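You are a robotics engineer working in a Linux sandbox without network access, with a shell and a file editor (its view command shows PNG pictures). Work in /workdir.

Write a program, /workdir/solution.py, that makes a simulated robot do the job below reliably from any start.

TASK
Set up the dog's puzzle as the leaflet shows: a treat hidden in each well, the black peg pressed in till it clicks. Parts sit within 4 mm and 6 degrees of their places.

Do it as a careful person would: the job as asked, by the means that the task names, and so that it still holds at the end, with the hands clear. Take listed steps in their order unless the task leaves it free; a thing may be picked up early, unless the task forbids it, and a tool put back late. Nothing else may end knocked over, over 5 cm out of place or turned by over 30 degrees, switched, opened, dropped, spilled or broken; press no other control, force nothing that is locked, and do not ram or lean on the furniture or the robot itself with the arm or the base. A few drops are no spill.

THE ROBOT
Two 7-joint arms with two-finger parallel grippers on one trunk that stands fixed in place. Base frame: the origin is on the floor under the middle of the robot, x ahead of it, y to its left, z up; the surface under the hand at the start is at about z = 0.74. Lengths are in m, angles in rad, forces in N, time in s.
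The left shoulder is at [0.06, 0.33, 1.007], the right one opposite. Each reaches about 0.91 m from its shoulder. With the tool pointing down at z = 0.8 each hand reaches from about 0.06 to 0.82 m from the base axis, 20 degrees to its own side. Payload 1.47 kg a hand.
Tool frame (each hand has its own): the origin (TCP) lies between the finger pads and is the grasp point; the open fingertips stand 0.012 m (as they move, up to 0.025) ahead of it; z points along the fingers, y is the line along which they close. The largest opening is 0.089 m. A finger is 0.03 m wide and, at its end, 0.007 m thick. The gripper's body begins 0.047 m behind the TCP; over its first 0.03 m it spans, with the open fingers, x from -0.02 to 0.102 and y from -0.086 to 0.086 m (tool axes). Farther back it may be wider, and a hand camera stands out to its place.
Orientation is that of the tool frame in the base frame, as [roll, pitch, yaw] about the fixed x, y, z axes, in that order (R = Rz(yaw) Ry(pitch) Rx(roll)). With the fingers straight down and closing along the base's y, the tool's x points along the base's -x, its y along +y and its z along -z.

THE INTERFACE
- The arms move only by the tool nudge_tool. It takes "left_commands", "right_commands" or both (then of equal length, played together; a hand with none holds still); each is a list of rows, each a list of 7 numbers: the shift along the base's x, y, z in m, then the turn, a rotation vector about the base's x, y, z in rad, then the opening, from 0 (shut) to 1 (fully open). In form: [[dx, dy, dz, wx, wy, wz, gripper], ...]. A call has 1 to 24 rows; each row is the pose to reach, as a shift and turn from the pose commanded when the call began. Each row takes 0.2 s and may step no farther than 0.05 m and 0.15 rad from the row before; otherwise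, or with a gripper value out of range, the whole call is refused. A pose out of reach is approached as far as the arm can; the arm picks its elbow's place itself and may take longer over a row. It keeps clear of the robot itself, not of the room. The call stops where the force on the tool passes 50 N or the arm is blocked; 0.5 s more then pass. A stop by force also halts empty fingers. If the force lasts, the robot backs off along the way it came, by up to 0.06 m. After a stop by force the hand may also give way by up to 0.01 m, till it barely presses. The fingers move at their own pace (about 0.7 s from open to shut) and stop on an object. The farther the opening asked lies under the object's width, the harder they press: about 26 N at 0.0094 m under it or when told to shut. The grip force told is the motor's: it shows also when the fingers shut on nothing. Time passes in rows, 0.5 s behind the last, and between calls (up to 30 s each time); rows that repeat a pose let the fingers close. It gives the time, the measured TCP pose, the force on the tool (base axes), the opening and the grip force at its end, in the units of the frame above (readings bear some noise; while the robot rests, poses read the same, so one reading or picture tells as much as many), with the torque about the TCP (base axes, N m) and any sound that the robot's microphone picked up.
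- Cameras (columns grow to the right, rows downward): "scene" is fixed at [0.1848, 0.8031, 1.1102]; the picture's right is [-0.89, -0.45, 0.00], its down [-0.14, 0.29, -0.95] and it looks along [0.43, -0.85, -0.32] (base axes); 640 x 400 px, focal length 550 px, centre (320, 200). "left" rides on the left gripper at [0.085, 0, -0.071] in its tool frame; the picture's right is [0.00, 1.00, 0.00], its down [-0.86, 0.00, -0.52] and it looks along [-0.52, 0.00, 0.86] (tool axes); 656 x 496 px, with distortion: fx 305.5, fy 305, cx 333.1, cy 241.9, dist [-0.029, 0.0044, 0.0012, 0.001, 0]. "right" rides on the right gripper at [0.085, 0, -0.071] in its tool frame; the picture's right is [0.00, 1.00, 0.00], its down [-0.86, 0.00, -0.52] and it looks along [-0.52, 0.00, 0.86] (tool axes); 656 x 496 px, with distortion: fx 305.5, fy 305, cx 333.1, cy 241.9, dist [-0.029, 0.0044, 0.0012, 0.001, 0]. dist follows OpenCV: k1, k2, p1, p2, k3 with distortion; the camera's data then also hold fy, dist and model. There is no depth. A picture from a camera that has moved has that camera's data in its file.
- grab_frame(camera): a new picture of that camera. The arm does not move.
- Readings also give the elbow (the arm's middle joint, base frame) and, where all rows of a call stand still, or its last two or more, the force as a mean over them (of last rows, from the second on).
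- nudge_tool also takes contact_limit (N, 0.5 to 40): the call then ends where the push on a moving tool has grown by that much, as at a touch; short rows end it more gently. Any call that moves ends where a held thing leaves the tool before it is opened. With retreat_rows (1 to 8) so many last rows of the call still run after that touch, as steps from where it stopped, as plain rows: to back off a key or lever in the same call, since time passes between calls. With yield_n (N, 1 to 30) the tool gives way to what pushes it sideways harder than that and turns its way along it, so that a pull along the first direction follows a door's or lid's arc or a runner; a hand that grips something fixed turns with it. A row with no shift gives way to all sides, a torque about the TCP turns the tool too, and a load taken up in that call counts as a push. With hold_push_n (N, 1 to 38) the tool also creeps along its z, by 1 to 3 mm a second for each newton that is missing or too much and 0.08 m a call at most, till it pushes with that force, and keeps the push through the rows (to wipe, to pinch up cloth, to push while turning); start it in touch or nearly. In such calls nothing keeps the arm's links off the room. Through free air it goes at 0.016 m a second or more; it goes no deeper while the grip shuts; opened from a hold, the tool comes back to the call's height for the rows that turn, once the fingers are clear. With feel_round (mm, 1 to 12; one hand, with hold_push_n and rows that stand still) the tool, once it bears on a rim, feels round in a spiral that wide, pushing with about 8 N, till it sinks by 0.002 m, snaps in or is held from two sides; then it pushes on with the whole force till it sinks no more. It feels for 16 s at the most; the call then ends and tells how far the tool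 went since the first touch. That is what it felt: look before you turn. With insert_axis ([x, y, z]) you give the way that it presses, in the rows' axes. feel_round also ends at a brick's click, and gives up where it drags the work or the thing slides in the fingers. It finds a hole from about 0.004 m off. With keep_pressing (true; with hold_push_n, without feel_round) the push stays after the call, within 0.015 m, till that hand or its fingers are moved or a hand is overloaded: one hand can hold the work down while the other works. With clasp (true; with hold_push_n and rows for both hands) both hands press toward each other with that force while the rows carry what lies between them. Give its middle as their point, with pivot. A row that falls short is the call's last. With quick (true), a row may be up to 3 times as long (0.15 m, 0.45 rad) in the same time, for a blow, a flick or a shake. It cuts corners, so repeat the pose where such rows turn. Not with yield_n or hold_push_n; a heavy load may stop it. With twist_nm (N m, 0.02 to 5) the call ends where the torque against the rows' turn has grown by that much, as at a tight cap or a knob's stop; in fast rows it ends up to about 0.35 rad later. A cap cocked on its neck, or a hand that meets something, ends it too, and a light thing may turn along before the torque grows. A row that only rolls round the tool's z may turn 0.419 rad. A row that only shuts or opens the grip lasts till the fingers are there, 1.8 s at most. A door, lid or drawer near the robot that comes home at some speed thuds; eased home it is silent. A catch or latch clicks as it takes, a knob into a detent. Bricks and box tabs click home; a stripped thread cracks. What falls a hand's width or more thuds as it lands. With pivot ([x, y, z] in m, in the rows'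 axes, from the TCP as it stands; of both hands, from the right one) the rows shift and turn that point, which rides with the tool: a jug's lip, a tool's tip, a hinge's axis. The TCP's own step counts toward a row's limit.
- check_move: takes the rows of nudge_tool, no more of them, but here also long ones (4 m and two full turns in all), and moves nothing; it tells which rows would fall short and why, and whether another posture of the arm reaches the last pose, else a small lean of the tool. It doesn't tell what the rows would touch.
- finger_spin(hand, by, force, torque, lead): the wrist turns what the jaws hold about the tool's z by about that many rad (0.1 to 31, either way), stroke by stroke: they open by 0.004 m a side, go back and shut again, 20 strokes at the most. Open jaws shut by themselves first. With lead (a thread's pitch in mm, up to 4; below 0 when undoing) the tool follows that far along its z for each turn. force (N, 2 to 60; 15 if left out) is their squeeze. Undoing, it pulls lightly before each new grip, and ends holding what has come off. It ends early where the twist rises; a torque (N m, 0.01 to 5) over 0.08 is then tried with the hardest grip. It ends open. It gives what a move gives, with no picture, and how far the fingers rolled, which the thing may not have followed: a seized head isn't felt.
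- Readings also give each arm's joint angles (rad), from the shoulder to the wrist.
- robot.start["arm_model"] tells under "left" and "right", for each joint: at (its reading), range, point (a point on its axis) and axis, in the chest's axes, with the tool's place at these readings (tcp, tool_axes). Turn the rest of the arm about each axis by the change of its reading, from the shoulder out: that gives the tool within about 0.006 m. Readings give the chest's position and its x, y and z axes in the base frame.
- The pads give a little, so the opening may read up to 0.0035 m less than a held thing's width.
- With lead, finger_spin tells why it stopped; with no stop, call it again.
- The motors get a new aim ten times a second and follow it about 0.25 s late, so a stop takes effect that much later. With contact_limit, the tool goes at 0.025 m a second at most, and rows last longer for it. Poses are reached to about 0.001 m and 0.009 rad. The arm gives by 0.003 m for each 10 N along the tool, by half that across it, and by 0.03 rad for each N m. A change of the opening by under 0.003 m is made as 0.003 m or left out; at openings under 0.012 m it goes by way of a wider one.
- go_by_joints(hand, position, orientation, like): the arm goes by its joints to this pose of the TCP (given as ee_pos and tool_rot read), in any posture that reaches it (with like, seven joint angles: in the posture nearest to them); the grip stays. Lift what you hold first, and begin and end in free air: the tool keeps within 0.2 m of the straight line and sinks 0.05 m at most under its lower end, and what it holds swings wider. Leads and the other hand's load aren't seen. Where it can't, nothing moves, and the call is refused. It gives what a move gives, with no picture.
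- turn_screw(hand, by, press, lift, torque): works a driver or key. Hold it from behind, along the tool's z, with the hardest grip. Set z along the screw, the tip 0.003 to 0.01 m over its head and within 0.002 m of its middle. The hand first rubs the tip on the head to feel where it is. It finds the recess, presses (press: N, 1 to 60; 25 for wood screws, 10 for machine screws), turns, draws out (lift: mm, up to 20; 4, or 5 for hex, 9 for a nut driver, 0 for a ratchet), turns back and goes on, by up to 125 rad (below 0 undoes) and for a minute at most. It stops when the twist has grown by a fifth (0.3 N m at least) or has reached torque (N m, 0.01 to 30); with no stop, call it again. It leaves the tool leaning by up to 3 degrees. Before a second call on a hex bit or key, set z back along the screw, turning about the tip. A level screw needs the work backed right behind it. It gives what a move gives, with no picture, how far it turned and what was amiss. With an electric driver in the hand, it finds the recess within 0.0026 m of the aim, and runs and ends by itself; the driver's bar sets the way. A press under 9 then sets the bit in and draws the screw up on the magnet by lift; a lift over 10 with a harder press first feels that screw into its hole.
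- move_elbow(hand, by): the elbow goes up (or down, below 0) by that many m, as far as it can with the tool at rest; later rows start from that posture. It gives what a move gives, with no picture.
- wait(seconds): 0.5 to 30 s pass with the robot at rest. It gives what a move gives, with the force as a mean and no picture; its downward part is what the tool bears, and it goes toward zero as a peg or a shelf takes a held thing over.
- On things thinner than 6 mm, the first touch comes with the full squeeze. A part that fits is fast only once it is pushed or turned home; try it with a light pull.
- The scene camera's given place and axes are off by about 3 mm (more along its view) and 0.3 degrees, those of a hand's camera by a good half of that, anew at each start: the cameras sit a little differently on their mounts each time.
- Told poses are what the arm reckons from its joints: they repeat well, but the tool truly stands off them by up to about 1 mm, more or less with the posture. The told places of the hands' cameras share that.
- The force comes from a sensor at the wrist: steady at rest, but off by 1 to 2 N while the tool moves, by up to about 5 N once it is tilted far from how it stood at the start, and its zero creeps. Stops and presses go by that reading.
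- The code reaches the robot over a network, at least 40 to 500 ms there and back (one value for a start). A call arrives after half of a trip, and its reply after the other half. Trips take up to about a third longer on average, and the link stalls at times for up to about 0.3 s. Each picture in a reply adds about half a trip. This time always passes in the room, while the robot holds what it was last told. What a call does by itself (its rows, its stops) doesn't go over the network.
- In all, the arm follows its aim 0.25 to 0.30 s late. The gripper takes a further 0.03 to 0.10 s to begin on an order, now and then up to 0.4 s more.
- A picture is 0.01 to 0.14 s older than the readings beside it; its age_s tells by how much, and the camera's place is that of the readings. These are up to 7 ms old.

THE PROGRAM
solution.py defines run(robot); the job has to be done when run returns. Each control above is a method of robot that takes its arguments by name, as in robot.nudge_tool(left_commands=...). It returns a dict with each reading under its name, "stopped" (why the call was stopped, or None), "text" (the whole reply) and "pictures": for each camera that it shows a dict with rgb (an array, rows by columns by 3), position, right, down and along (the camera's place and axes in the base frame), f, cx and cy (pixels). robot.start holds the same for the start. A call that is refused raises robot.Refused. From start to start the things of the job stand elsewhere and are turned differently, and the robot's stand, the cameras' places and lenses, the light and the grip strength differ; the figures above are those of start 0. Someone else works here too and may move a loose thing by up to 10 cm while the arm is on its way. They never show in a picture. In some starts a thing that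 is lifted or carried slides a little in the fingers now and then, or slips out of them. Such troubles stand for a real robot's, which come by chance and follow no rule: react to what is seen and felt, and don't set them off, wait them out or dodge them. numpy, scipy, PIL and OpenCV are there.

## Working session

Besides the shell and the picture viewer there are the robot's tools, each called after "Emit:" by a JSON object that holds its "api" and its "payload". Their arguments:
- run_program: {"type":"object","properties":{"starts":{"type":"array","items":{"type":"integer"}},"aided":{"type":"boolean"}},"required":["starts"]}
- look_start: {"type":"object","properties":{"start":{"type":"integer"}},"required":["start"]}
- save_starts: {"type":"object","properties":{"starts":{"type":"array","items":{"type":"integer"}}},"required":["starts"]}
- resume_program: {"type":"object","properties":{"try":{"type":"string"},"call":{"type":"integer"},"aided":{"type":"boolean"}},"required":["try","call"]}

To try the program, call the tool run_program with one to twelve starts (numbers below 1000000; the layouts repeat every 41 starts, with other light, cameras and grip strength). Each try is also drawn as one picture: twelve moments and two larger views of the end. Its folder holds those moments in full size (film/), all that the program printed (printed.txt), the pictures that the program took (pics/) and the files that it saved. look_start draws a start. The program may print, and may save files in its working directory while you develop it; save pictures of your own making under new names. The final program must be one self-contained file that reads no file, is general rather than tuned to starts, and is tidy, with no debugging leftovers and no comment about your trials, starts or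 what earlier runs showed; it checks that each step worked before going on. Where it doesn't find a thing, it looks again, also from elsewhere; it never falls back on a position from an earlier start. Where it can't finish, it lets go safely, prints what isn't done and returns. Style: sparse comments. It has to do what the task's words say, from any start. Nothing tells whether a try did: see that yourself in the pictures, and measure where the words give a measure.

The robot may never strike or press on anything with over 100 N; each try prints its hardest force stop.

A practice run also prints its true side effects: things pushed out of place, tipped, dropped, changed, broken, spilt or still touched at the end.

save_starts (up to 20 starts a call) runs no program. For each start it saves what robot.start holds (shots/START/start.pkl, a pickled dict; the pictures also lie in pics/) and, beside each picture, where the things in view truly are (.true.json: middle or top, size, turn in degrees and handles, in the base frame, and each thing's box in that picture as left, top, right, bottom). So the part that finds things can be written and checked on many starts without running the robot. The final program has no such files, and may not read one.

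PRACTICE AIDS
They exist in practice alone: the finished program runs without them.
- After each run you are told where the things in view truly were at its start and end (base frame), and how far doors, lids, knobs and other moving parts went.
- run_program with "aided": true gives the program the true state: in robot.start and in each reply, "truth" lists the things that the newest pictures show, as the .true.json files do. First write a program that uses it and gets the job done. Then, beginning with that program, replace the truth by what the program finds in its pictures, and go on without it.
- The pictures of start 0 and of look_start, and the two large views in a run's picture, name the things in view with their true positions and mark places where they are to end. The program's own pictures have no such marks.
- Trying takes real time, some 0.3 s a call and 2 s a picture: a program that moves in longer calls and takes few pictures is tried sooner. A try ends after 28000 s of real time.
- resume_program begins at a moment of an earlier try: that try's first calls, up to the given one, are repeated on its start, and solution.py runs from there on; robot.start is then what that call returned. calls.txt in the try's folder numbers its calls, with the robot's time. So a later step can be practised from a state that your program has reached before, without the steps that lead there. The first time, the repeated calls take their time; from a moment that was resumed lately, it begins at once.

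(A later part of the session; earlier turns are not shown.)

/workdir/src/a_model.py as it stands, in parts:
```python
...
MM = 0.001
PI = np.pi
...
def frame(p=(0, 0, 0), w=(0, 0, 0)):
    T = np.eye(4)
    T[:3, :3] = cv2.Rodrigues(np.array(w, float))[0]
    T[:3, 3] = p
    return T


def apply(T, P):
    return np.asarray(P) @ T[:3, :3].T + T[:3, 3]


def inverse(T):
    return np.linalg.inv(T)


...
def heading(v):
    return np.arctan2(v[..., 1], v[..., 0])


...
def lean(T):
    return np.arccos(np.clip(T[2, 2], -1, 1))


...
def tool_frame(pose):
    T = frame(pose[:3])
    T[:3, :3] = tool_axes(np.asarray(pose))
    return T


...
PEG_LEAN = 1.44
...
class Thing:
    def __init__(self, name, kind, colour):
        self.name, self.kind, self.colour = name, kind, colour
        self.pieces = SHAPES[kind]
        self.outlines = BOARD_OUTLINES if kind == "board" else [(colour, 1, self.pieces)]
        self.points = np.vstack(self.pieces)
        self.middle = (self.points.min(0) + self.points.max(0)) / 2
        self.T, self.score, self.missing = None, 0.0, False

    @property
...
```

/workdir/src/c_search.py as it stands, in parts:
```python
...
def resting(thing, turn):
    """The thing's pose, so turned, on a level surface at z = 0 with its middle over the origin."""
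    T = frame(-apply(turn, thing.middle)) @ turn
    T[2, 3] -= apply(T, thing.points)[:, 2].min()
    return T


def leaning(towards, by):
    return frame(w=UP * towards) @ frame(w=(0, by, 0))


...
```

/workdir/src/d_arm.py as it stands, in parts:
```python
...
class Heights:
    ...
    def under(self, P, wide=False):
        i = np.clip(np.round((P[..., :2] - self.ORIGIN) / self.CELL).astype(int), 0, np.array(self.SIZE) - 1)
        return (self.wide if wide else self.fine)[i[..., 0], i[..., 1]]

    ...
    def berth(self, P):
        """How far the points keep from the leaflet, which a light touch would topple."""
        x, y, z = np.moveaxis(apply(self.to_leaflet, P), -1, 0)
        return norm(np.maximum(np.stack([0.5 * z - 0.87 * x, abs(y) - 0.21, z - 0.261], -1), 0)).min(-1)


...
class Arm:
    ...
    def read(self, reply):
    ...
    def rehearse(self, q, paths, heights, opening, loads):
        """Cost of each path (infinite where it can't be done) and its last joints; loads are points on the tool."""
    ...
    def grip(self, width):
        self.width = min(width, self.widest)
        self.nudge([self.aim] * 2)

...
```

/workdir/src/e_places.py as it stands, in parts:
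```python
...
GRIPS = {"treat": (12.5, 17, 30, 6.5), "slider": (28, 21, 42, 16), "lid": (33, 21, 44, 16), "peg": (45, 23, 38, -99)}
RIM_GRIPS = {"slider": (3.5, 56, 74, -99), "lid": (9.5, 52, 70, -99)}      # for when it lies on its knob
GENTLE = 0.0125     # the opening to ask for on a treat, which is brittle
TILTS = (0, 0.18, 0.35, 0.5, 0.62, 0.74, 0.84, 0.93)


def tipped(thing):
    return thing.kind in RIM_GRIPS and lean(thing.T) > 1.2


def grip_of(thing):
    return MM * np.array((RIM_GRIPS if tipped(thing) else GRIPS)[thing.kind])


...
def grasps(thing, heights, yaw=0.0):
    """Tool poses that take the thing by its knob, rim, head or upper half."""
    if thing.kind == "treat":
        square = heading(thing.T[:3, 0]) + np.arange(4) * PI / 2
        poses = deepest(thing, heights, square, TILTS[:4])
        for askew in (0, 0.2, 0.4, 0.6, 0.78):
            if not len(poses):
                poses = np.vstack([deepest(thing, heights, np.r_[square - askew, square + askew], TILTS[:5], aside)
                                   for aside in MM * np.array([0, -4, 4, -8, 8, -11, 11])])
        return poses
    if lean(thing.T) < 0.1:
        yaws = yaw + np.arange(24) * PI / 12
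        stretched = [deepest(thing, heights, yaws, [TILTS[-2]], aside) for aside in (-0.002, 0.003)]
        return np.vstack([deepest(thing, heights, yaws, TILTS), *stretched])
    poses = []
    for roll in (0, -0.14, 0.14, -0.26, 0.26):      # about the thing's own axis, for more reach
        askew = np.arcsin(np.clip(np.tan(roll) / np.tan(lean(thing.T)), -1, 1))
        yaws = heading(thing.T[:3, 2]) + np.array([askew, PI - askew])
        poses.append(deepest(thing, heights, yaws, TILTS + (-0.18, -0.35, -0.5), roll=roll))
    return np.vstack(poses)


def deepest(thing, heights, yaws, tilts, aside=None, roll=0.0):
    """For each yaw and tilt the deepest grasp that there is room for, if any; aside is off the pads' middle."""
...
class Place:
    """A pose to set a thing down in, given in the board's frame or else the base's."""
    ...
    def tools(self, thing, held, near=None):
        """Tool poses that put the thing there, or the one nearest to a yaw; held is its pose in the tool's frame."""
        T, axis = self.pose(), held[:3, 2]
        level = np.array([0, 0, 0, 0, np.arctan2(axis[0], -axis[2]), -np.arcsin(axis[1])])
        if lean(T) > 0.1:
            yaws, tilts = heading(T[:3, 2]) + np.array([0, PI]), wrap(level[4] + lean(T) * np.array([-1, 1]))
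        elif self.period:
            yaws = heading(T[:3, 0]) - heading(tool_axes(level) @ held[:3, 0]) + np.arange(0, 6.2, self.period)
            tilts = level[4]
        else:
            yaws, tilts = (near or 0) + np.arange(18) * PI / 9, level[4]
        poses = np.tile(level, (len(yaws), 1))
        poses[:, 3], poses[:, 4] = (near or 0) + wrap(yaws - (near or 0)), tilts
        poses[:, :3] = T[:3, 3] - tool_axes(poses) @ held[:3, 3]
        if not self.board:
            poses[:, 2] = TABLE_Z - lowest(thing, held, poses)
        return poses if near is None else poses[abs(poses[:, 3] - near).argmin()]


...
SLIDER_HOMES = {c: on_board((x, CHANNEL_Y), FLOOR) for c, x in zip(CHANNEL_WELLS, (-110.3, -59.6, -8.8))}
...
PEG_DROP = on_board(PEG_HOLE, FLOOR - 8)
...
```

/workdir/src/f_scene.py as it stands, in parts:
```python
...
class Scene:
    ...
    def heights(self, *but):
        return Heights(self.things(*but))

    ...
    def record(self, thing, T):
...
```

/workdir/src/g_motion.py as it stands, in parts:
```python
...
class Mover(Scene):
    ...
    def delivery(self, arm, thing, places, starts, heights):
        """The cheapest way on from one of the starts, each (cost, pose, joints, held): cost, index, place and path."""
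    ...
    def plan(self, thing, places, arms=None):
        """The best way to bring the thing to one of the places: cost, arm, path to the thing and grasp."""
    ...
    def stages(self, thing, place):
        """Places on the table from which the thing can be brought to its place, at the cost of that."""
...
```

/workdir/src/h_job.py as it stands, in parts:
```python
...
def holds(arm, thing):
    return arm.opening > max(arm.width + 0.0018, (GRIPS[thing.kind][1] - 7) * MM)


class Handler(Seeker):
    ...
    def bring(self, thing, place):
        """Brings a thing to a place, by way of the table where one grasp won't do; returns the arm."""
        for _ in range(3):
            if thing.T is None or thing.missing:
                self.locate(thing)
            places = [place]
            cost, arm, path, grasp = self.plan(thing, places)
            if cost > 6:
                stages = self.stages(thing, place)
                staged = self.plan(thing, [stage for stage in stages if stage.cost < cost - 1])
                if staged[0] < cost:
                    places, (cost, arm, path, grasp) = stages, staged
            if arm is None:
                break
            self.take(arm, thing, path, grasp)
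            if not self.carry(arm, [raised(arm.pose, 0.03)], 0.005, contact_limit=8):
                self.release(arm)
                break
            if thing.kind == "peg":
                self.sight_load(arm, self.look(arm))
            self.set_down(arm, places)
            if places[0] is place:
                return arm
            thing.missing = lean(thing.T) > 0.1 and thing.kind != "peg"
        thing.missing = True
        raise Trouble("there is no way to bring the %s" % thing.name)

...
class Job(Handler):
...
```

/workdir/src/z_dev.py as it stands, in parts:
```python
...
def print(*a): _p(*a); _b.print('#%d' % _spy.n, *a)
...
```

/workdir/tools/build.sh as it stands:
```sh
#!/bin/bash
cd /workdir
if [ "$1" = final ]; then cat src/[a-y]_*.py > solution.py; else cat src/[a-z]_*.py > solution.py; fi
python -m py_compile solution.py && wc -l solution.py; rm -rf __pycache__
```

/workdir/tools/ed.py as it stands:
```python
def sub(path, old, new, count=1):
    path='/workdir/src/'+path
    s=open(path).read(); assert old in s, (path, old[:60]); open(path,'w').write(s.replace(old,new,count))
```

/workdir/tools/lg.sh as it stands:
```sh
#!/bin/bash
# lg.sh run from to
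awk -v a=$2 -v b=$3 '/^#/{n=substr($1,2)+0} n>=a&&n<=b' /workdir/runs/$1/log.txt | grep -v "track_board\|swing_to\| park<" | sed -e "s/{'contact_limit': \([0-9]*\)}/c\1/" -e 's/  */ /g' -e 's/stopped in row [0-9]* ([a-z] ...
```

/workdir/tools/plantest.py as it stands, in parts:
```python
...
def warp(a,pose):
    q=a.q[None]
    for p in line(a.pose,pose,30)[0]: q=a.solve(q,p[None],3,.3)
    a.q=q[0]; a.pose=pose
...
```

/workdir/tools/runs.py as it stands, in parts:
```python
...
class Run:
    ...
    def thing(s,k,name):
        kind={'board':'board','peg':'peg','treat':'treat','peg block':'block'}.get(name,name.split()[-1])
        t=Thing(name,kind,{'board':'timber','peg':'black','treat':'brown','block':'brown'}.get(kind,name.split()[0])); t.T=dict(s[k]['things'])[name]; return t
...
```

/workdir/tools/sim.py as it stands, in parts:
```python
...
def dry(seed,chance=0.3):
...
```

```bash
cd /workdir; tools/lg.sh 020_start41 190 212 190; echo; tools/lg.sh 020_start45 84 104 190
```

```text
#190 t414 l grip<release [ 605.3 -162.8 803.6] F [0.0, 0.0, -0.2] op 23.7/0 
#191 t416 l rise<release [ 605.3 -162.8 864.3] F [0.0, 0.0, -0.3] op 23.7/0 
#192 t419 l view_of<check_well [ 589.6 -116.9 842.9] F [0.2, -0.1, -0.1] op 88.4/0 
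#193 LOOK 41 left view_of<check_well
 holds_treat True red <1.99>
 count_treats ['green', 'orange', 'purple', 'red'] 2
 plan left treat cost 0.80 [ 0.6 0.27 0.78 -0.06 0. 0. ]
#194 t423 l take<bring [598.1 268.8 826.1] F [-0.1, 0.1, 0.0] op 30.3/0 
#195 LOOK 42 left take<bring
 sight True [0.81] treat [597.61 267.5 751.52] yaw -3.2 lean 0.0 | err [ 0.61 -0.5 -0.48] yaw -93.0 tilt 0
#196 t425 l take<bring [597.9 267.2 797.8] F [0.3, -0.2, 0.2] op 30.3/0 
#197 t427 l take<bring c4 [597.3 267.6 776.3] F [0.5, 0.0, -0.2] op 30.3/0 
#198 t429 l grip<take [597.4 267.6 776.5] F [0.5, 0.2, -0.2] op 12.6/0 
Trying again: the fingers did not close on the treat
#199 t431 l rise<back_off [597.5 267.5 860.4] F [0.0, -0.1, -0.2] op 12.6/0 [ 0.55 0.4 -0.48 1.89 0.23 0.91 -0.1 ]
#200 t434 l view_of<count_treats [559.4 295.1 911.3] F [0.2, 0.1, -0.2] op 88.8/0 
#201 LOOK 43 left view_of<count_treats
 count_treats ['green', 'orange', 'purple', 'red'] 2
#202 t438 l view_of<examine [614.5 170.3 861.6] F [0.1, -0.1, -0.2] op 88.8/0 
#203 LOOK 44 left view_of<examine
#204 t442 l view_of<examine [587.4 199.9 860.5] F [-0.2, -0.3, -0.3] op 88.8/0 [ 0.77 0.3 -0.55 2.1 0.27 0.59 -0.19]
#206 LOOK 45 left view_of<examine
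#207 t448 l view_of<examine [625.5 215.1 861.8] F [0.5, -0.1, -0.1] op 88.8/0 
#208 LOOK 46 left view_of<examine
 examine True [0.85] treat [613.41 193.54 750.85] yaw -3.7 lean 0.0 | err [ 0.41 -0.46 -1.15] yaw -94.0 tilt 0
 plan left treat cost 0.56 [0.61 0.19 0.78 1.51 0. 0. ]
#209 t452 l take<bring [612.9 193.2 824.5] F [-0.1, 0.0, -0.6] op 29.6/0 
#210 LOOK 47 left take<bring
 sight True [0.94] treat [613.83 193.33 750.79] yaw -4.4 lean 0.0 | err [ 0.83 -0.67 -1.21] yaw -94.0 tilt 0
#211 t454 l take<bring [613.9 194.1 797.9] F [0.0, 0.0, -0.2] op 29.6/0 
#212 t456 l take<bring c4 [613.9 193.7 775.1] F [-0.1, 0.2, -0.3] op 29.6/0 

#84 t174 l rise<release [626.1 -34.6 868.1] F [-0.2, 0.0, 0.3] op 23.0/0 [ 0.95 0.93 -0.68 1.11 0.56 1.28 1.91]
#85 t177 l view_of<check_well [597.7 -83.7 844.3] F [0.2, 0.2, -0.3] op 88.9/0 [ 1.18 1.05 -0.75 1.05 0.25 1.23 1.55]
#87 LOOK 26 left view_of<check_well
 holds_treat True orange <0.79>
 count_treats ['orange', 'purple'] 4
 plan left treat cost 1.48 [0.65 0.18 0.78 1.55 0. 0. ]
#88 t182 l take<bring [653.3 175.6 825.8] F [-0.3, -0.5, 0.3] op 29.6/0 
#89 LOOK 27 left take<bring
 sight True [0.94] treat [654.71 175.29 751.81] yaw 1.8 lean 0.0 | err [-0.29 0.29 -0.19] yaw -88.0 tilt 0
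#90 t185 l take<bring [654.3 175.5 798.6] F [-0.6, -0.2, 0.1] op 29.6/0 
#91 t187 l take<bring c4 [654.3 174.9 776.3] F [-0.2, 0.3, 0.8] op 30.0/0 
#92 t188 l grip<take [654.3 174.8 776.2] F [0.1, 0.1, 0.1] op 12.9/0 
Trying again: the fingers did not close on the treat
#93 t191 l rise<back_off [654. 175.2 859.8] F [-0.4, 0.2, 0.4] op 12.9/0 
#94 t194 l view_of<count_treats [619.8 142.7 911.2] F [-0.2, -0.1, -0.4] op 88.5/0 
#95 LOOK 28 left view_of<count_treats
 count_treats ['orange', 'purple'] 4
#96 t200 l view_of<examine [677.7 106.4 860.5] F [-0.2, 0.2, -0.3] op 88.5/0 
#97 LOOK 29 left view_of<examine
#98 t204 l view_of<examine [653.3 137.6 861.4] F [-0.2, -0.1, 0.3] op 88.5/0 
#99 LOOK 30 left view_of<examine
#100 t208 l view_of<examine [692.1 149. 861.2] F [-0.1, -0.2, 0.6] op 88.5/0 
#101 LOOK 31 left view_of<examine
 examine True [0.78] treat [678.55 128.82 751.62] yaw 0.0 lean 0.0 | err [-0.45 -1.18 -0.38] yaw -89.0 tilt 0
 plan left treat cost 0.88 [0.68 0.13 0.78 1.57 0. 0. ]
#102 t213 l take<bring [678.6 128.3 826.4] F [0.0, 0.1, 0.1] op 30.4/0 
#103 LOOK 32 left take<bring
 sight True [0.93] treat [678.88 129.17 751.51] yaw 1.0 lean 0.0 | err [-0.12 -0.83 -0.49] yaw -89.0 tilt 0
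#104 t215 l take<bring [679. 129.4 798.2] F [0.0, -0.1, 0.2] op 30.4/0 
```

```bash
cd /workdir/tools; python - <<'E'
from ed import sub
sub('a_model.py','''        self.T, self.score, self.missing = None, 0.0, False
''','''        self.T, self.score, self.missing, self.hemmed_in = None, 0.0, False, False
''')
sub('e_places.py','''RIM_GRIPS = {"slider": (3.5, 56, 74, -99), "lid": (9.5, 52, 70, -99)}      # for when it lies on its knob
''','''# By the rim when it lies on its knob; by both ends when there is no room beside the peg.
WIDE_GRIPS = {"slider": (3.5, 56, 74, -99), "lid": (9.5, 52, 70, -99), "peg": (26, 52, 66, -99)}
''')
sub('e_places.py','''    return thing.kind in RIM_GRIPS and lean(thing.T) > 1.2
''','''    return thing.kind in ("slider", "lid") and lean(thing.T) > 1.2
''')
sub('e_places.py','''(RIM_GRIPS if tipped(thing) else GRIPS)''','''(WIDE_GRIPS if tipped(thing) or thing.hemmed_in else GRIPS)''')
sub('e_places.py','''    poses = []
    for roll in''','''    if thing.hemmed_in:
        yaws = heading(thing.T[:3, 2]) + np.array([-PI, PI]) / 2
        return np.vstack([deepest(thing, heights, yaws, TILTS[:4], aside) for aside in ASIDES])
    poses = []
    for roll in''')
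sub('e_places.py','''                                   for aside in MM * np.array([0, -4, 4, -8, 8, -11, 11])])''','''                                   for aside in ASIDES])''')
sub('e_places.py','''TILTS = (0, 0.18, 0.35, 0.5, 0.62, 0.74, 0.84, 0.93)
''','''TILTS = (0, 0.18, 0.35, 0.5, 0.62, 0.74, 0.84, 0.93)
ASIDES = MM * np.array([0, -4, 4, -8, 8, -11, 11])
''')
sub('e_places.py','''        if lean(T) > 0.1:
            yaws, tilts''','''        if thing.hemmed_in:
            yaws, tilts, level = np.array([heading(T[:3, 2]) + np.sign(axis[1]) * PI / 2]), 0, np.zeros(6)
        elif lean(T) > 0.1:
            yaws, tilts''')
sub('h_job.py','''            places = [place]
            cost, arm''','''            places, thing.hemmed_in = [place], False
            cost, arm''')
sub('h_job.py','''                stages = self.stages(thing, place)
''','''                stages = self.stages(thing, place)
                thing.hemmed_in = thing.kind == "peg" and arm is None and self.plan(thing, stages)[1] is None
''')
E
grep -n "RIM_GRIPS" ../src/* *.py; cat t28.py
```

```text
"""plans for tipped parts in random places"""
from sim import *
def one(seed):
    keep=vis.glimpses,vis.spot_leaflet; J=dry(seed); vis.glimpses,vis.spot_leaflet=keep; rng=np.random.default_rng(seed)
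    for a in J.arms:
        warp(a,np.array([.36,.46*np.sign(a.shoulder[1]),1,0,0,0])); a.parked_q=a.q
    kind=seed%2; t=(J.lids['blue'],J.sliders['purple'])[kind]; place=(Place(LID_HOMES['blue'],J.board),Place(on_board(BAY,FLOOR),J.board,PI))[kind]
    start=t.centre; H=J.heights(t)
    while True:
        p=start+(place.pose()[:3,3]-start)*rng.uniform(0,1)+rng.normal(0,.03,3); p[2]=H.under(p)
        T=frame(p)@resting(t,leaning(rng.uniform(-PI,PI),2.1)@frame(w=UP*PI/2*rng.integers(2)))
        if H.gap(apply(T,t.points))>-.0005 and np.ptp(H.under(apply(T,t.points)))<.001: break
    t.T=T; t0=time.process_time()
    st=J.stages(t,place); c,arm,path,g=J.plan(t,[s for s in st if np.isfinite(s.cost)])
    end=''
    if arm:
        q=arm.rehearse(arm.q,path[None],H,.07,np.zeros((1,1,3)))[1]
        w=J.delivery(arm,t,[s for s in st if np.isfinite(s.cost)],[(0,path[-1],q[0],inverse(tool_frame(g))@T)],H)
        end='lean %.2f end %s'%(lean(w[2].T),w[3][-1]) if w[2] else 'none'
    return '%d %s %s cost %.1f %s %s cpu %.0f'%(seed,t.kind,t.centre,c,g if g is None else g[3:],end,time.process_time()-t0)
if __name__=='__main__':
    from multiprocessing import Pool
    for o in Pool(2).imap(one,eval(sys.argv[1])): print(o,flush=True)
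```

```bash
cd /workdir/tools; cat > t32.py <<'E'
"""plans for a peg lying close to other things"""
from sim import *
def one(seed):
    keep=vis.glimpses,vis.spot_leaflet; J=dry(seed); vis.glimpses,vis.spot_leaflet=keep; rng=np.random.default_rng(seed)
    for a in J.arms:
        warp(a,np.array([.36,.46*np.sign(a.shoulder[1]),1,0,0,0])); a.parked_q=a.q
    for c,s in J.sliders.items(): J.record(s,J.board.T@SLIDER_HOMES[c])
    t=J.peg; place=Place(PEG_DROP,J.board); H=J.heights(t)
    while True:
        p=np.array([rng.uniform(.4,.8),rng.uniform(-.45,.1),.74])
        T=frame(p)@resting(t,leaning(rng.uniform(-PI,PI),PEG_LEAN))
        P=apply(T,t.points)
        if H.under(P).max()<.7401 and H.under(P[72:],True).max()>.745 and H.berth(P)>.03: break
    t.T=T; t0=time.process_time()
    c,arm,path,g=J.plan(t,[place]); out='direct %.1f'%c
    if c>6:
        st=J.stages(t,place); c2,arm,path,g=J.plan(t,st); out+=' staged %.1f'%c2
        if arm is None:
            t.hemmed_in=True; c2,arm,path,g=J.plan(t,st); out+=' endwise %.1f %s'%(c2,g)
            if arm:
                q=arm.rehearse(arm.q,path[None],H,.07,np.zeros((1,1,3)))[1]; held=inverse(tool_frame(g))@T
                w=J.delivery(arm,t,st,[(0,path[-1],q[0],held)],H)
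                E=tool_frame(w[3][-1])@held
                out+=' err %s axis %.2f'%((E[:3,3]-w[2].T[:3,3])*1000,E[:3,2]@w[2].T[:3,2])
    return '%d %s %s cpu %.0f'%(seed,t.centre,out,time.process_time()-t0)
if __name__=='__main__':
    from multiprocessing import Pool
    for o in Pool(2).imap(one,eval(sys.argv[1])): print(o,flush=True)
E
python t32.py "range(40)"
```

```text
0 [ 0.65 -0.24  0.75] direct inf staged inf endwise 5.2 [ 0.65 -0.25  0.77 -1.59  0.    0.  ] err [0. 0. 1.] axis 1.00 cpu 11
1 [0.6  0.07 0.75] direct inf staged inf endwise inf None cpu 10
2 [ 0.44 -0.12  0.75] direct inf staged inf endwise 6.3 [ 0.43 -0.12  0.77  3.01  0.    0.  ] err [0. 0. 1.] axis 1.00 cpu 11
3 [ 0.67 -0.11  0.75] direct inf staged inf endwise 9.3 [ 0.68 -0.11  0.77  3.37  0.18  0.  ] err [0.   0.   1.09] axis 1.00 cpu 10
4 [0.71 0.1  0.75] direct inf staged 7.7 cpu 8
5 [0.51 0.03 0.75] direct inf staged inf endwise 6.8 [ 0.5   0.05  0.77 -1.17  0.18  0.  ] err [0.   0.   1.09] axis 1.00 cpu 12
6 [ 0.71 -0.21  0.75] direct inf staged inf endwise 5.7 [ 0.71 -0.22  0.77  1.6   0.18  0.  ] err [ 0.   -0.    1.09] axis 1.00 cpu 9
7 [ 0.5  -0.21  0.75] direct inf staged inf endwise 5.1 [ 0.5  -0.22  0.77  1.6   0.    0.  ] err [ 0. -0.  1.] axis 1.00 cpu 10
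8 [0.45 0.04 0.75] direct inf staged inf endwise 6.8 [ 0.45  0.05  0.77 -0.68  0.    0.  ] err [0. 0. 1.] axis 1.00 cpu 10
9 [0.74 0.06 0.75] direct inf staged 8.7 cpu 10
10 [ 0.74 -0.28  0.75] direct inf staged inf endwise 5.5 [ 0.74 -0.28  0.77 -1.76  0.    0.  ] err [0. 0. 1.] axis 1.00 cpu 8
11 [ 0.54 -0.19  0.75] direct inf staged inf endwise inf None cpu 9
12 [0.5  0.07 0.75] direct inf staged inf endwise inf None cpu 8
13 [ 0.49 -0.15  0.75] direct inf staged inf endwise 6.8 [ 0.49 -0.15  0.77 -0.17  0.    0.  ] err [0. 0. 1.] axis 1.00 cpu 11
14 [0.68 0.1  0.75] direct inf staged 8.1 cpu 10
15 [ 0.73 -0.28  0.75] direct inf staged inf endwise 5.9 [ 0.73 -0.29  0.77  1.03  0.    0.  ] err [ 0. -0.  1.] axis 1.00 cpu 10
16 [0.46 0.03 0.75] direct inf staged inf endwise inf None cpu 9
17 [ 0.65 -0.32  0.75] direct inf staged inf endwise inf None cpu 9
18 [ 0.62 -0.12  0.75] direct inf staged inf endwise 6.6 [ 0.62 -0.13  0.77  1.88  0.18  0.  ] err [ 0.   -0.    1.09] axis 1.00 cpu 8
19 [0.77 0.03 0.75] direct inf staged inf endwise 7.3 [0.77 0.03 0.77 0.23 0.35 0.  ] err [0.   0.   1.32] axis 1.00 cpu 10
20 [ 0.42 -0.27  0.75] direct inf staged inf endwise 5.9 [ 0.42 -0.28  0.77  1.71  0.    0.  ] err [0. 0. 1.] axis 1.00 cpu 7
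21 [0.72 0.1  0.75] direct inf staged inf endwise 6.2 [0.73 0.1  0.77 0.19 0.18 0.  ] err [0.   0.   1.09] axis 1.00 cpu 6
22 [ 0.66 -0.2   0.75] direct inf staged inf endwise 6.5 [ 0.66 -0.21  0.77  1.49  0.18  0.  ] err [0.   0.   1.09] axis 1.00 cpu 6
23 [ 0.68 -0.1   0.75] direct inf staged inf endwise 5.7 [ 0.69 -0.1   0.77 -0.76  0.    0.  ] err [0. 0. 1.] axis 1.00 cpu 6
24 [ 0.71 -0.27  0.75] direct inf staged inf endwise 5.8 [ 0.72 -0.26  0.77  0.82  0.    0.  ] err [0. 0. 1.] axis 1.00 cpu 6
25 [ 0.73 -0.38  0.75] direct 5.2 cpu 0
26 [ 0.65 -0.36  0.75] direct inf staged 6.6 cpu 9
27 [ 0.68 -0.28  0.75] direct inf staged inf endwise 5.6 [ 0.68 -0.28  0.77 -0.81  0.    0.  ] err [0. 0. 1.] axis 1.00 cpu 11
28 [ 0.64 -0.16  0.75] direct inf staged inf endwise 5.9 [ 0.64 -0.17  0.77  1.54  0.18  0.  ] err [0.   0.   1.09] axis 1.00 cpu 7
29 [0.7  0.08 0.75] direct inf staged 7.6 cpu 13
30 [ 0.49 -0.21  0.75] direct inf staged inf endwise 6.2 [ 0.5  -0.22  0.77  2.15  0.18  0.  ] err [0.   0.   1.09] axis 1.00 cpu 10
31 [0.57 0.02 0.75] direct inf staged inf endwise inf None cpu 11
32 [ 0.69 -0.28  0.75] direct inf staged inf endwise 5.1 [ 0.69 -0.28  0.77 -0.82  0.    0.  ] err [0. 0. 1.] axis 1.00 cpu 9
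33 [ 0.68 -0.36  0.75] direct inf staged inf endwise 5.0 [ 0.68 -0.37  0.77  1.22  0.    0.  ] err [ 0. -0.  1.] axis 1.00 cpu 10
34 [ 0.65 -0.32  0.75] direct inf staged 13.4 cpu 9
35 [ 0.72 -0.27  0.75] direct inf staged inf endwise 5.0 [ 0.72 -0.26  0.77  1.12  0.    0.  ] err [0. 0. 1.] axis 1.00 cpu 8
36 [ 0.75 -0.28  0.75] direct 4.9 cpu 1
37 [ 0.68 -0.27  0.75] direct inf staged inf endwise 5.6 [ 0.68 -0.27  0.77  1.26  0.    0.  ] err [ 0. -0.  1.] axis 1.00 cpu 11
38 [ 0.68 -0.26  0.75] direct 4.7 cpu 2
39 [ 0.72 -0.38  0.75] direct inf staged inf endwise inf None cpu 10
```

```bash
cd /workdir/tools; python - <<'E'
from ed import sub
sub('a_model.py','''        self.T, self.score, self.missing, self.hemmed_in = None, 0.0, False, False
''','''        self.T, self.score, self.missing, self.grip = None, 0.0, False, None
''')
sub('e_places.py','''# By the rim when it lies on its knob; by both ends when there is no room beside the peg.
WIDE_GRIPS = {"slider": (3.5, 56, 74, -99), "lid": (9.5, 52, 70, -99), "peg": (26, 52, 66, -99)}
''','''RIM_GRIPS = {"slider": (3.5, 56, 74, -99), "lid": (9.5, 52, 70, -99)}      # for when it lies on its knob
BY_SHAFT, BY_ENDS = (12, 13, 26, -99), (26, 52, 66, -99)                    # for a peg that is hemmed in
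''')
sub('e_places.py','''    return thing.kind in ("slider", "lid") and lean(thing.T) > 1.2
''','''    return thing.kind in RIM_GRIPS and lean(thing.T) > 1.2
''')
sub('e_places.py','''np.array((WIDE_GRIPS if tipped(thing) or thing.hemmed_in else GRIPS)''','''np.array(thing.grip or (RIM_GRIPS if tipped(thing) else GRIPS)''')
sub('e_places.py','''    if thing.hemmed_in:
        yaws = heading''','''    if thing.grip is BY_ENDS:
        yaws = heading''')
sub('e_places.py','''        if thing.hemmed_in:
''','''        if thing.grip is BY_ENDS:
''')
sub('h_job.py','''            places, thing.hemmed_in = [place], False''','''            places, thing.grip = [place], None''')
sub('h_job.py','''                thing.hemmed_in = thing.kind == "peg" and arm is None and self.plan(thing, stages)[1] is None
                staged = self.plan(thing, [stage for stage in stages if stage.cost < cost - 1])
                if staged[0] < cost:
                    places, (cost, arm, path, grasp) = stages, staged
''','''                for thing.grip in (None, BY_SHAFT, BY_ENDS) if thing.kind == "peg" and arm is None else (None,):
                    staged = self.plan(thing, [stage for stage in stages if stage.cost < cost - 1])
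                    if staged[0] < cost:
                        places, (cost, arm, path, grasp) = stages, staged
                        break
''')
sub('h_job.py','''(GRIPS[thing.kind][1] - 7) * MM)''','''((thing.grip or GRIPS[thing.kind])[1] - 7) * MM)''')
s=open('t32.py').read()
s=s.replace('''        if arm is None:
            t.hemmed_in=True;''','''        for t.grip in (BY_SHAFT,BY_ENDS):
          if arm is None:
           if 1:
            out+=' |%d'%t.grip[1];''').replace("' endwise %.1f %s'%(c2,g)","' %.1f'%c2")
open('t32.py','w').write(s)
E
python t32.py "range(40)"
```

```text
0 [ 0.65 -0.24  0.75] direct inf staged inf |13 inf |52 5.2 err [0. 0. 1.] axis 1.00 cpu 11
1 [0.6  0.07 0.75] direct inf staged inf |13 5.4 err [0. 0. 1.] axis 1.00 cpu 14
2 [ 0.44 -0.12  0.75] direct inf staged inf |13 inf |52 6.3 err [0. 0. 1.] axis 1.00 cpu 12
3 [ 0.67 -0.11  0.75] direct inf staged inf |13 6.4 err [0. 0. 1.] axis 1.00 cpu 11
4 [0.71 0.1  0.75] direct inf staged 7.7 cpu 10
5 [0.51 0.03 0.75] direct inf staged inf |13 inf |52 6.8 err [0.   0.   1.09] axis 1.00 cpu 10
6 [ 0.71 -0.21  0.75] direct inf staged inf |13 6.6 err [0.   0.   0.99] axis 1.00 cpu 9
7 [ 0.5  -0.21  0.75] direct inf staged inf |13 inf |52 5.1 err [ 0. -0.  1.] axis 1.00 cpu 11
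8 [0.45 0.04 0.75] direct inf staged inf |13 5.8 err [0. 0. 1.] axis 1.00 cpu 13
9 [0.74 0.06 0.75] direct inf staged 8.7 cpu 11
10 [ 0.74 -0.28  0.75] direct inf staged inf |13 5.9 err [0. 0. 1.] axis 1.00 cpu 9
11 [ 0.54 -0.19  0.75] direct inf staged inf |13 5.4 err [0. 0. 1.] axis 1.00 cpu 12
12 [0.5  0.07 0.75] direct inf staged inf |13 6.1 err [ 0. -0.  1.] axis 1.00 cpu 13
13 [ 0.49 -0.15  0.75] direct inf staged inf |13 inf |52 6.8 err [0. 0. 1.] axis 1.00 cpu 11
14 [0.68 0.1  0.75] direct inf staged 8.1 cpu 12
15 [ 0.73 -0.28  0.75] direct inf staged inf |13 inf |52 5.9 err [ 0. -0.  1.] axis 1.00 cpu 12
16 [0.46 0.03 0.75] direct inf staged inf |13 5.6 err [ 0. -0.  1.] axis 1.00 cpu 11
17 [ 0.65 -0.32  0.75] direct inf staged inf |13 4.8 err [0. 0. 1.] axis 1.00 cpu 12
18 [ 0.62 -0.12  0.75] direct inf staged inf |13 inf |52 6.6 err [ 0.   -0.    1.09] axis 1.00 cpu 13
19 [0.77 0.03 0.75] direct inf staged inf |13 inf |52 7.3 err [0.   0.   1.32] axis 1.00 cpu 10
20 [ 0.42 -0.27  0.75] direct inf staged inf |13 5.6 err [0. 0. 1.] axis 1.00 cpu 11
21 [0.72 0.1  0.75] direct inf staged inf |13 5.4 err [0. 0. 1.] axis 1.00 cpu 12
22 [ 0.66 -0.2   0.75] direct inf staged inf |13 6.1 err [0. 0. 1.] axis 1.00 cpu 12
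23 [ 0.68 -0.1   0.75] direct inf staged inf |13 inf |52 5.7 err [0. 0. 1.] axis 1.00 cpu 11
24 [ 0.71 -0.27  0.75] direct inf staged inf |13 5.9 err [0. 0. 1.] axis 1.00 cpu 11
25 [ 0.73 -0.38  0.75] direct 5.2 cpu 1
26 [ 0.65 -0.36  0.75] direct inf staged 6.6 cpu 12
27 [ 0.68 -0.28  0.75] direct inf staged inf |13 6.0 err [0. 0. 1.] axis 1.00 cpu 11
28 [ 0.64 -0.16  0.75] direct inf staged inf |13 inf |52 5.9 err [0.   0.   1.09] axis 1.00 cpu 12
29 [0.7  0.08 0.75] direct inf staged 7.6 cpu 12
30 [ 0.49 -0.21  0.75] direct inf staged inf |13 inf |52 6.2 err [0.   0.   1.09] axis 1.00 cpu 11
31 [0.57 0.02 0.75] direct inf staged inf |13 5.4 err [0. 0. 1.] axis 1.00 cpu 12
32 [ 0.69 -0.28  0.75] direct inf staged inf |13 5.4 err [0. 0. 1.] axis 1.00 cpu 13
33 [ 0.68 -0.36  0.75] direct inf staged inf |13 inf |52 5.0 err [ 0. -0.  1.] axis 1.00 cpu 8
34 [ 0.65 -0.32  0.75] direct inf staged 13.4 cpu 10
35 [ 0.72 -0.27  0.75] direct inf staged inf |13 5.5 err [0. 0. 1.] axis 1.00 cpu 10
36 [ 0.75 -0.28  0.75] direct 4.9 cpu 2
37 [ 0.68 -0.27  0.75] direct inf staged inf |13 5.6 err [ 0. -0.  1.] axis 1.00 cpu 10
38 [ 0.68 -0.26  0.75] direct 4.7 cpu 2
39 [ 0.72 -0.38  0.75] direct inf staged inf |13 5.5 err [0. 0. 1.] axis 1.00 cpu 9
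```

```bash
cd /workdir; cat >> src/z_dev.py <<'E'
_plan, _forced = Job.plan, []
def _fp(J, thing, places, arms=None):
    want = {2: BY_SHAFT, 3: BY_ENDS}.get(int(J.robot.start['pictures']['scene']['rgb'].sum()) % 2 + 2)
    if _FORCE and thing.kind == 'peg' and not arms and not _forced and _spy.drops < 2:
        if thing.grip is not want: return (np.inf, None, None, None)
        _forced.append(1); print('FORCED', want)
    return _plan(J, thing, places, arms)
Job.plan = _fp
_FORCE = True
E
tools/build.sh
```

```text
1860 solution.py
```

Emit:
{"api": "run_program", "payload": {"starts": [59,42,43,44], "aided": true}}

```text
start 59: the program ran to its end; ended at 932 s after 397 calls; force stops 0; side effects: none; picture: runs/021_start59/film.png
truly, at the start (base frame, m): puzzle board middle [0.573, -0.019, 0.763], turned 21.0 degrees; dog treat middle [0.686, 0.279, 0.752], turned -113.0 degrees; dog treat middle [0.679, 0.235, 0.752], turned -106.0 degrees; dog treat middle [0.673, 0.19, 0.752], turned -99.0 degrees; dog treat middle [0.731, 0.273, 0.752], turned -92.0 degrees; dog treat middle [0.725, 0.228, 0.752], turned -85.0 degrees; dog treat middle [0.718, 0.183, 0.752], turned -78.0 degrees; blue lid middle [0.528, 0.232, 0.759], turned 64.0 degrees; red lid middle [0.893, 0.313, 0.759], turned -158.0 degrees; yellow lid middle [0.743, 0.383, 0.759], turned 121.0 degrees; orange slider middle [0.809, -0.251, 0.757], turned -70.0 degrees; purple slider middle [0.624, -0.33, 0.757], turned 5.0 degrees; green slider middle [0.603, -0.485, 0.757], turned -123.0 degrees; locking peg middle [0.703, -0.208, 0.75], turned 44.0 degrees; peg block middle [0.707, -0.323, 0.749], turned -90.0 degrees; cup lid middle [0.597, 0.807, 0.747],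 turned -90.0 degrees
truly, at the end (base frame, m): puzzle board middle [0.572, -0.019, 0.763], turned 21.0 degrees; blue lid middle [0.679, -0.031, 0.784], turned 58.0 degrees; red lid middle [0.502, -0.1, 0.784], turned 131.0 degrees; yellow lid middle [0.59, -0.066, 0.784], turned 76.0 degrees; orange slider middle [0.502, 0.001, 0.789], turned 21.0 degrees; purple slider middle [0.549, 0.02, 0.789], turned 21.0 degrees; green slider middle [0.454, -0.018, 0.789], turned -159.0 degrees; locking peg middle [0.581, 0.033, 0.773], turned 175.0 degrees; peg block middle [0.707, -0.323, 0.749], turned -90.0 degrees
#54 Trying again: the treat slipped out of the fingers
#139 Trying again: the orange slider slipped out of the fingers
#151 Trying again: the fingers did not get down to the orange slider
#165 Trying again: the fingers did not get down to the orange slider
#178 Trying again: the fingers did not get down to the orange slider
#274 Trying again: the peg is not where it was
#397 The puzzle is set up.
#397 real 1512 cpu 177

start 42: the program ran to its end; ended at 650 s after 327 calls; force stops 0; side effects: none; picture: runs/021_start42/film.png
truly, at the start (base frame, m): puzzle board middle [0.462, -0.026, 0.763], turned -14.0 degrees; dog treat middle [0.639, 0.329, 0.752], turned -121.0 degrees; dog treat middle [0.627, 0.286, 0.752], turned -114.0 degrees; dog treat middle [0.615, 0.243, 0.752], turned -107.0 degrees; dog treat middle [0.683, 0.317, 0.752], turned -100.0 degrees; dog treat middle [0.671, 0.274, 0.752], turned -93.0 degrees; dog treat middle [0.659, 0.23, 0.752], turned -86.0 degrees; blue lid middle [0.73, 0.489, 0.759], turned -78.0 degrees; red lid middle [0.746, 0.073, 0.759], turned -103.0 degrees; yellow lid middle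 [0.473, 0.407, 0.759], turned -117.0 degrees; orange slider middle [0.452, -0.227, 0.757], turned -164.0 degrees; purple slider middle [0.839, -0.399, 0.757], turned -138.0 degrees; green slider middle [0.549, -0.463, 0.757], turned -74.0 degrees; locking peg middle [0.554, -0.395, 0.75], turned -121.0 degrees; treat dish middle [0.649, 0.28, 0.746], turned -106.0 degrees; peg block middle [0.707, -0.273, 0.749], turned -90.0 degrees
truly, at the end (base frame, m): puzzle board middle [0.462, -0.026, 0.763], turned -14.0 degrees; blue lid middle [0.542, -0.098, 0.784], turned -144.0 degrees; red lid middle [0.358, -0.051, 0.784], turned -157.0 degrees; yellow lid middle [0.45, -0.074, 0.784], turned -172.0 degrees; orange slider middle [0.416, 0.031, 0.789], turned 166.0 degrees; purple slider middle [0.465, 0.02, 0.789], turned -14.0 degrees; green slider middle [0.367, 0.045, 0.789], turned -14.0 degrees; locking peg middle [0.5, 0.011, 0.773], turned -32.0 degrees; treat dish middle [0.649, 0.28, 0.746], turned -106.0 degrees
#150 FORCED (12, 13, 26, -99)
#162 Trying again: the peg slipped out of the fingers
#182 Trying again: the peg slipped out of the fingers
#199 Trying again: the peg has shifted
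#327 The puzzle is set up.
#327 real 1100 cpu 97

start 43: the program ran to its end; ended at 642 s after 307 calls; force stops 0; side effects: none; picture: runs/021_start43/film.png
truly, at the start (base frame, m): puzzle board middle [0.553, -0.085, 0.763], turned -91.0 degrees; dog treat middle [0.698, 0.291, 0.752], turned -90.0 degrees; dog treat middle [0.71, 0.247, 0.752], turned -83.0 degrees; dog treat middle [0.721, 0.204, 0.752], turned -76.0 degrees; dog treat middle [0.743, 0.302, 0.752], turned -69.0 degrees; dog treat middle [0.754, 0.259, 0.752], turned -62.0 degrees; dog treat middle [0.766, 0.215, 0.752], turned -55.0 degrees; blue lid middle [0.594, 0.157, 0.759], turned 113.0 degrees; red lid middle [0.43, 0.359, 0.759], turned -169.0 degrees; yellow lid middle [0.447, 0.181, 0.759], turned -119.0 degrees; orange slider middle [0.829, -0.395, 0.757], turned -39.0 degrees; purple slider middle [0.436, -0.405, 0.757], turned -59.0 degrees; green slider middle [0.714, -0.194, 0.757], turned -159.0 degrees; locking peg middle [0.567, -0.348, 0.75], turned 2.0 degrees; peg block middle [0.707, -0.323, 0.749], turned -90.0 degrees; treat dish middle [0.732, 0.253, 0.746], turned -75.0 degrees
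truly, at the end (base frame, m): puzzle board middle [0.553, -0.085, 0.763], turned -91.0 degrees; blue lid middle [0.501, -0.178, 0.784], turned 83.0 degrees; red lid middle [0.504, 0.011, 0.784], turned 160.0 degrees; yellow lid middle [0.503, -0.083, 0.784], turned -133.0 degrees; orange slider middle [0.598, -0.026, 0.789], turned 89.0 degrees; purple slider middle [0.598, -0.076, 0.789], turned -91.0 degrees; green slider middle [0.598, 0.026, 0.789], turned -91.0 degrees; locking peg middle [0.597, -0.113, 0.773], turned -107.0 degrees
#71 Trying again: the treat slipped out of the fingers
#109 Trying again: the green slider slipped out of the fingers
#307 The puzzle is set up.
#307 real 1066 cpu 68

start 44: the program ran to its end; ended at 653 s after 311 calls; force stops 0; side effects: none; picture: runs/021_start44/film.png
truly, at the start (base frame, m): puzzle board middle [0.549, -0.063, 0.763], turned -111.0 degrees; dog treat middle [0.694, 0.265, 0.752], turned -103.0 degrees; dog treat middle [0.695, 0.22, 0.752], turned -96.0 degrees; dog treat middle [0.697, 0.175, 0.752], turned -89.0 degrees; dog treat middle [0.74, 0.267, 0.752], turned -82.0 degrees; dog treat middle [0.741, 0.222, 0.752], turned -75.0 degrees; dog treat middle [0.743, 0.177, 0.752], turned -68.0 degrees; blue lid middle [0.533, 0.224, 0.759], turned 75.0 degrees; red lid middle [0.724, 0.367, 0.759], turned 114.0 degrees; yellow lid middle [0.764, 0.053, 0.759], turned 47.0 degrees; orange slider middle [0.737, -0.058, 0.757], turned 10.0 degrees; purple slider middle [0.535, -0.552, 0.757], turned -4.0 degrees; green slider middle [0.52, -0.325, 0.757], turned 74.0 degrees; locking peg middle [0.765, -0.242, 0.75], turned -38.0 degrees; peg block middle [0.707, -0.323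, 0.749], turned -90.0 degrees; treat dish middle [0.718, 0.221, 0.746], turned -88.0 degrees
truly, at the end (base frame, m): puzzle board middle [0.549, -0.063, 0.763], turned -111.0 degrees; blue lid middle [0.468, -0.134, 0.784], turned 40.0 degrees; red lid middle [0.537, 0.044, 0.784], turned 85.0 degrees; yellow lid middle [0.501, -0.045, 0.784], turned 55.0 degrees; orange slider middle [0.613, -0.023, 0.789], turned 69.0 degrees; purple slider middle [0.594, -0.07, 0.789], turned 69.0 degrees; green slider middle [0.631, 0.024, 0.789], turned 69.0 degrees; locking peg middle [0.581, -0.105, 0.773], turned -87.0 degrees; peg block middle [0.707, -0.323, 0.749], turned -90.0 degrees
#107 Trying again: the orange slider slipped out of the fingers
#164 FORCED (12, 13, 26, -99)
#176 Trying again: the peg slipped out of the fingers
#311 The puzzle is set up.
#311 real 1136 cpu 77
```

```bash
cd /workdir; tools/lg.sh 021_start59 136 215 170 | grep -v "view_of\|LOOK"; grep -h "DEV DROP" runs/021_*/log.txt | cut -c1-140
```

```text
#138 t302 r hover<set_down [708.7 -49.5 865.7] F [-0.6, -0.5, -0.6] op 0.0/16 {'stopped': 'DEV DROP orange slider'} [ 0.26 0.73 0.13 1.4 0.19 0.75 -0.81]
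#139 t303 r grip<hover [708.7 -49.5 865.7] F [-0.6, -0.5, -0.5] op 0.0/16 
Trying again: the orange slider slipped out of the fingers
 examine True [0.81] orange slider [ 671.85 -155.81 755.06] yaw -8.8 lean 120.5 | err [-0.15 -0.81 -0.94] yaw -9.0 tilt 120
 plan None orange slider cost inf None
 stages [0.67 0.67 0.67 0.67 0.67 0.67 0.67 0.67 0.67 0.67 0.67 0.67]
 plan right orange slider cost 5.50 [ 0.66 -0.15 0.77 -0.25 -0.18 0.14]
#148 t342 r take<bring [ 658.6 -155.4 821.7] F [-0.5, -0.3, -0.3] op 74.1/0 
 sight True [0.49] orange slider [ 671.38 -156.07 755.37] yaw -8.3 lean 120.5 | err [-0.62 -1.07 -0.63] yaw -9.0 tilt 120
#150 t345 r take<bring [ 657.2 -155.3 794.2] F [-0.7, -0.2, -0.3] op 74.1/0 
#151 t347 r take<bring c4 [ 658.4 -154.2 778.5] F [-0.7, -0.1, 0.4] op 74.1/0 {'stopped': 'the force on the tool changed by as much as was asked'} [ 0.32 0.83 -0.14 1.38 
Trying again: the fingers did not get down to the orange slider
#152 t350 r rise<back_off [ 658. -154.6 859.5] F [-0.6, -0.3, -0.4] op 74.1/0 
 examine True [0.86] orange slider [ 671.73 -155.61 755.33] yaw -10.2 lean 120.9 | err [-0.27 -0.61 -0.67] yaw -9.0 tilt 120
 plan None orange slider cost inf None
 stages [0.87 0.87 0.87 0.87 0.87 0.87 0.87 0.87 0.87 0.87 0.87 0.87]
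 plan right orange slider cost 5.82 [ 0.66 -0.15 0.77 -0.23 -0.18 0.14]
#162 t388 r take<bring [ 657.7 -154.8 821. ] F [-0.8, -0.2, -0.3] op 74.1/0 
 sight True [0.51] orange slider [ 671.42 -155.79 755.74] yaw -10.8 lean 120.9 | err [-0.58 -0.79 -0.26] yaw -9.0 tilt 120
#164 t390 r take<bring [ 657.9 -155.1 793.8] F [-0.5, -0.3, -0.2] op 74.1/0 
#165 t392 r take<bring c4 [ 658. -154.9 778.6] F [-0.5, -0.2, 0.0] op 74.1/0 {'stopped': 'the force on the tool changed by as much as was asked'} [0.04 0.83 0.26 1.4 0.02
Trying again: the fingers did not get down to the orange slider
#166 t395 r rise<back_off [ 657.6 -155.2 860.2] F [-0.2, -0.4, -0.4] op 74.1/0 
 examine True [0.81] orange slider [ 671.83 -155.77 755.21] yaw -9.5 lean 120.6 | err [-0.17 -0.77 -0.79] yaw -9.0 tilt 120
 plan None orange slider cost inf None
 stages [0.85 0.85 0.85 0.85 0.85 0.85 0.85 0.85 0.85 0.85 0.85 0.85]
 plan right orange slider cost 6.34 [ 0.66 -0.15 0.77 -0.24 -0.18 0.14]
#175 t431 r take<bring [ 657.7 -155. 821.8] F [-0.4, -0.4, -0.5] op 74.1/0 
 sight True [0.50] orange slider [ 671.6 -155.91 755.61] yaw -9.2 lean 120.6 | err [-0.4 -0.91 -0.39] yaw -9.0 tilt 120
#177 t434 r take<bring [ 657.8 -155.1 794.4] F [-0.5, -0.2, -0.7] op 74.1/0 
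#178 t436 r take<bring c4 [ 657.9 -155.2 779. ] F [-0.3, 0.0, 0.0] op 74.1/0 {'stopped': 'the force on the tool changed by as much as was asked'} [0.04 0.83 0.24 1.39 0.0
Trying again: the fingers did not get down to the orange slider
#179 t438 r rise<back_off [ 657.7 -155.1 860.5] F [-0.6, -0.3, -0.8] op 74.1/0 
 examine True [0.82] orange slider [ 671.93 -155.72 755.38] yaw -9.5 lean 120.6 | err [-0.07 -0.72 -0.62] yaw -9.0 tilt 120
 plan None orange slider cost inf None
 stages [1.04 1.04 1.04 1.04 1.04 1.04 1.04 1.04 1.04 1.04 1.04 1.04]
 plan right orange slider cost 6.10 [ 0.66 -0.15 0.77 -0.16 -0.18 0. ]
#188 t478 r take<bring [ 658.6 -153.8 821.4] F [-0.7, -0.5, -0.9] op 74.1/0 
 sight True [0.50] orange slider [ 671.55 -155.93 755.55] yaw -9.1 lean 120.6 | err [-0.45 -0.93 -0.45] yaw -9.0 tilt 120
#190 t480 r take<bring [ 658.1 -153.9 794.7] F [-0.7, -0.5, -0.7] op 74.1/0 
#191 t483 r take<bring c4 [ 658.3 -153.5 773.1] F [0.0, 0.0, 0.8] op 74.1/0 
#192 t485 r grip<take [ 658.6 -153. 774.9] F [-1.8, 0.1, 5.1] op 56.1/28 
#193 t487 r bring<slide c8 [ 658.1 -153.1 803.7] F [-0.6, -0.4, -0.8] op 56.1/28 
#194 t492 r hover<set_down [526.5 51.1 855.5] F [-0.9, -0.4, -0.8] op 56.1/28 [ 0.2 0.57 0.55 1.7 -0.28 0.88 -0.58]
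#195 t496 r hover<set_down [427.4 204.8 800.2] F [-1.1, -0.8, -0.8] op 56.1/27 [ 0.24 1.41 1.03 0.95 -0.1 1.38 -1.83]
 sight_load (1.00) grip [25.41 0.03 20.28] axis [ 0.94 -0. 0.33] orange slider [408.22 215.94 803.38] yaw -29.8 lean 53.5 | err [ 0.22 -0.06 -1.62] yaw -30.0 tilt 54
#197 t498 r set_down<bring [427. 205.5 776. ] F [-0.4, -0.7, -1.0] op 56.1/28 [ 0.26 1.44 1.01 0.93 -0.11 1.36 -1.85]
#198 t500 r set_down<bring c4 [427.5 205.9 766.7] F [-0.3, -0.7, -0.8] op 56.1/28 [ 0.27 1.46 1. 0.9 -0.12 1.36 -1.86]
#199 t502 r grip<release [427.4 205.9 766.7] F [-0.4, -0.6, -0.6] op 62.9/0 [ 0.27 1.46 1. 0.9 -0.12 1.36 -1.86]
#200 t504 r rise<release [427.7 206. 826.6] F [-0.2, -0.9, -1.0] op 62.9/0 [ 0.24 1.35 1.03 0.96 -0.09 1.4 -1.8 ]
 examine True [0.89] orange slider [422.85 208.76 756.93] yaw -28.7 lean 0.0 | err [-1.15 -0.24 -0.07] yaw -29.0 tilt 0
 plan left orange slider cost 1.08 [ 0.42 0.21 0.78 -1.57 0. 0. ]
#212 t545 l take<bring [423.1 209.2 830.5] F [-0.9, -0.7, 0.2] op 42.5/0 
 sight True [0.89] orange slider [422.94 209.38 756.2 ] yaw -28.8 lean 0.0 | err [-1.06 0.38 -0.8 ] yaw -29.0 tilt 0
#214 t548 l take<bring [422.8 209. 801.7] F [-0.8, -0.7, 0.4] op 42.5/0 
#215 t550 l take<bring c4 [422.6 209.4 780.2] F [-0.5, -0.9, 0.4] op 42.5/0 
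#161 t328 r hover<set_down  [ 545.6 -295.   847.4] F [0.7, -0.2, 0.0] op 0.0/20 {'stopped': 'DEV DROP peg'} [ 0.28  0.22 -0.22  2.14  0.07  
#181 t362 r hover<set_down  [ 548.4 -156.1  880.9] F [0.6, -0.2, -0.3] op 0.0/15 {'stopped': 'DEV DROP peg'} [ 0.3   0.22  0.02  2.05  0.05 
#70 t156 l hover<set_down  [646.8  78.1 853.4] F [-0.3, 0.0, -0.1] op 12.9/0 {'stopped': 'DEV DROP treat'} [ 0.14  0.63  0.28  1.55 -0.01  0
#108 t228 r hover<set_down  [ 687.5 -193.5  860.9] F [-0.3, 0.2, 0.1] op 0.0/16 {'stopped': 'DEV DROP green slider'} [ 0.11  0.7   0.14  1.3
#106 t221 r hover<set_down  [ 670.  -101.1  863.2] F [0.0, 0.5, 0.0] op 0.0/16 {'stopped': 'DEV DROP orange slider'} [ 0.14  0.67  0.23  1.4
#175 t368 r hover<set_down  [ 478.8 -289.   848.4] F [0.1, 0.5, 0.0] op 0.0/22 {'stopped': 'DEV DROP peg'} [ 0.74  0.03 -0.65  2.39  0.02  0
#53 t119 l hover<set_down  [534.4  29.4 852.1] F [-0.3, 0.1, 0.2] op 12.9/0 {'stopped': 'DEV DROP treat'} [ 0.49  0.43  0.08  1.82 -0.04  0.
#138 t302 r hover<set_down  [708.7 -49.5 865.7] F [-0.6, -0.5, -0.6] op 0.0/16 {'stopped': 'DEV DROP orange slider'} [ 0.26  0.73  0.13  1.4
```

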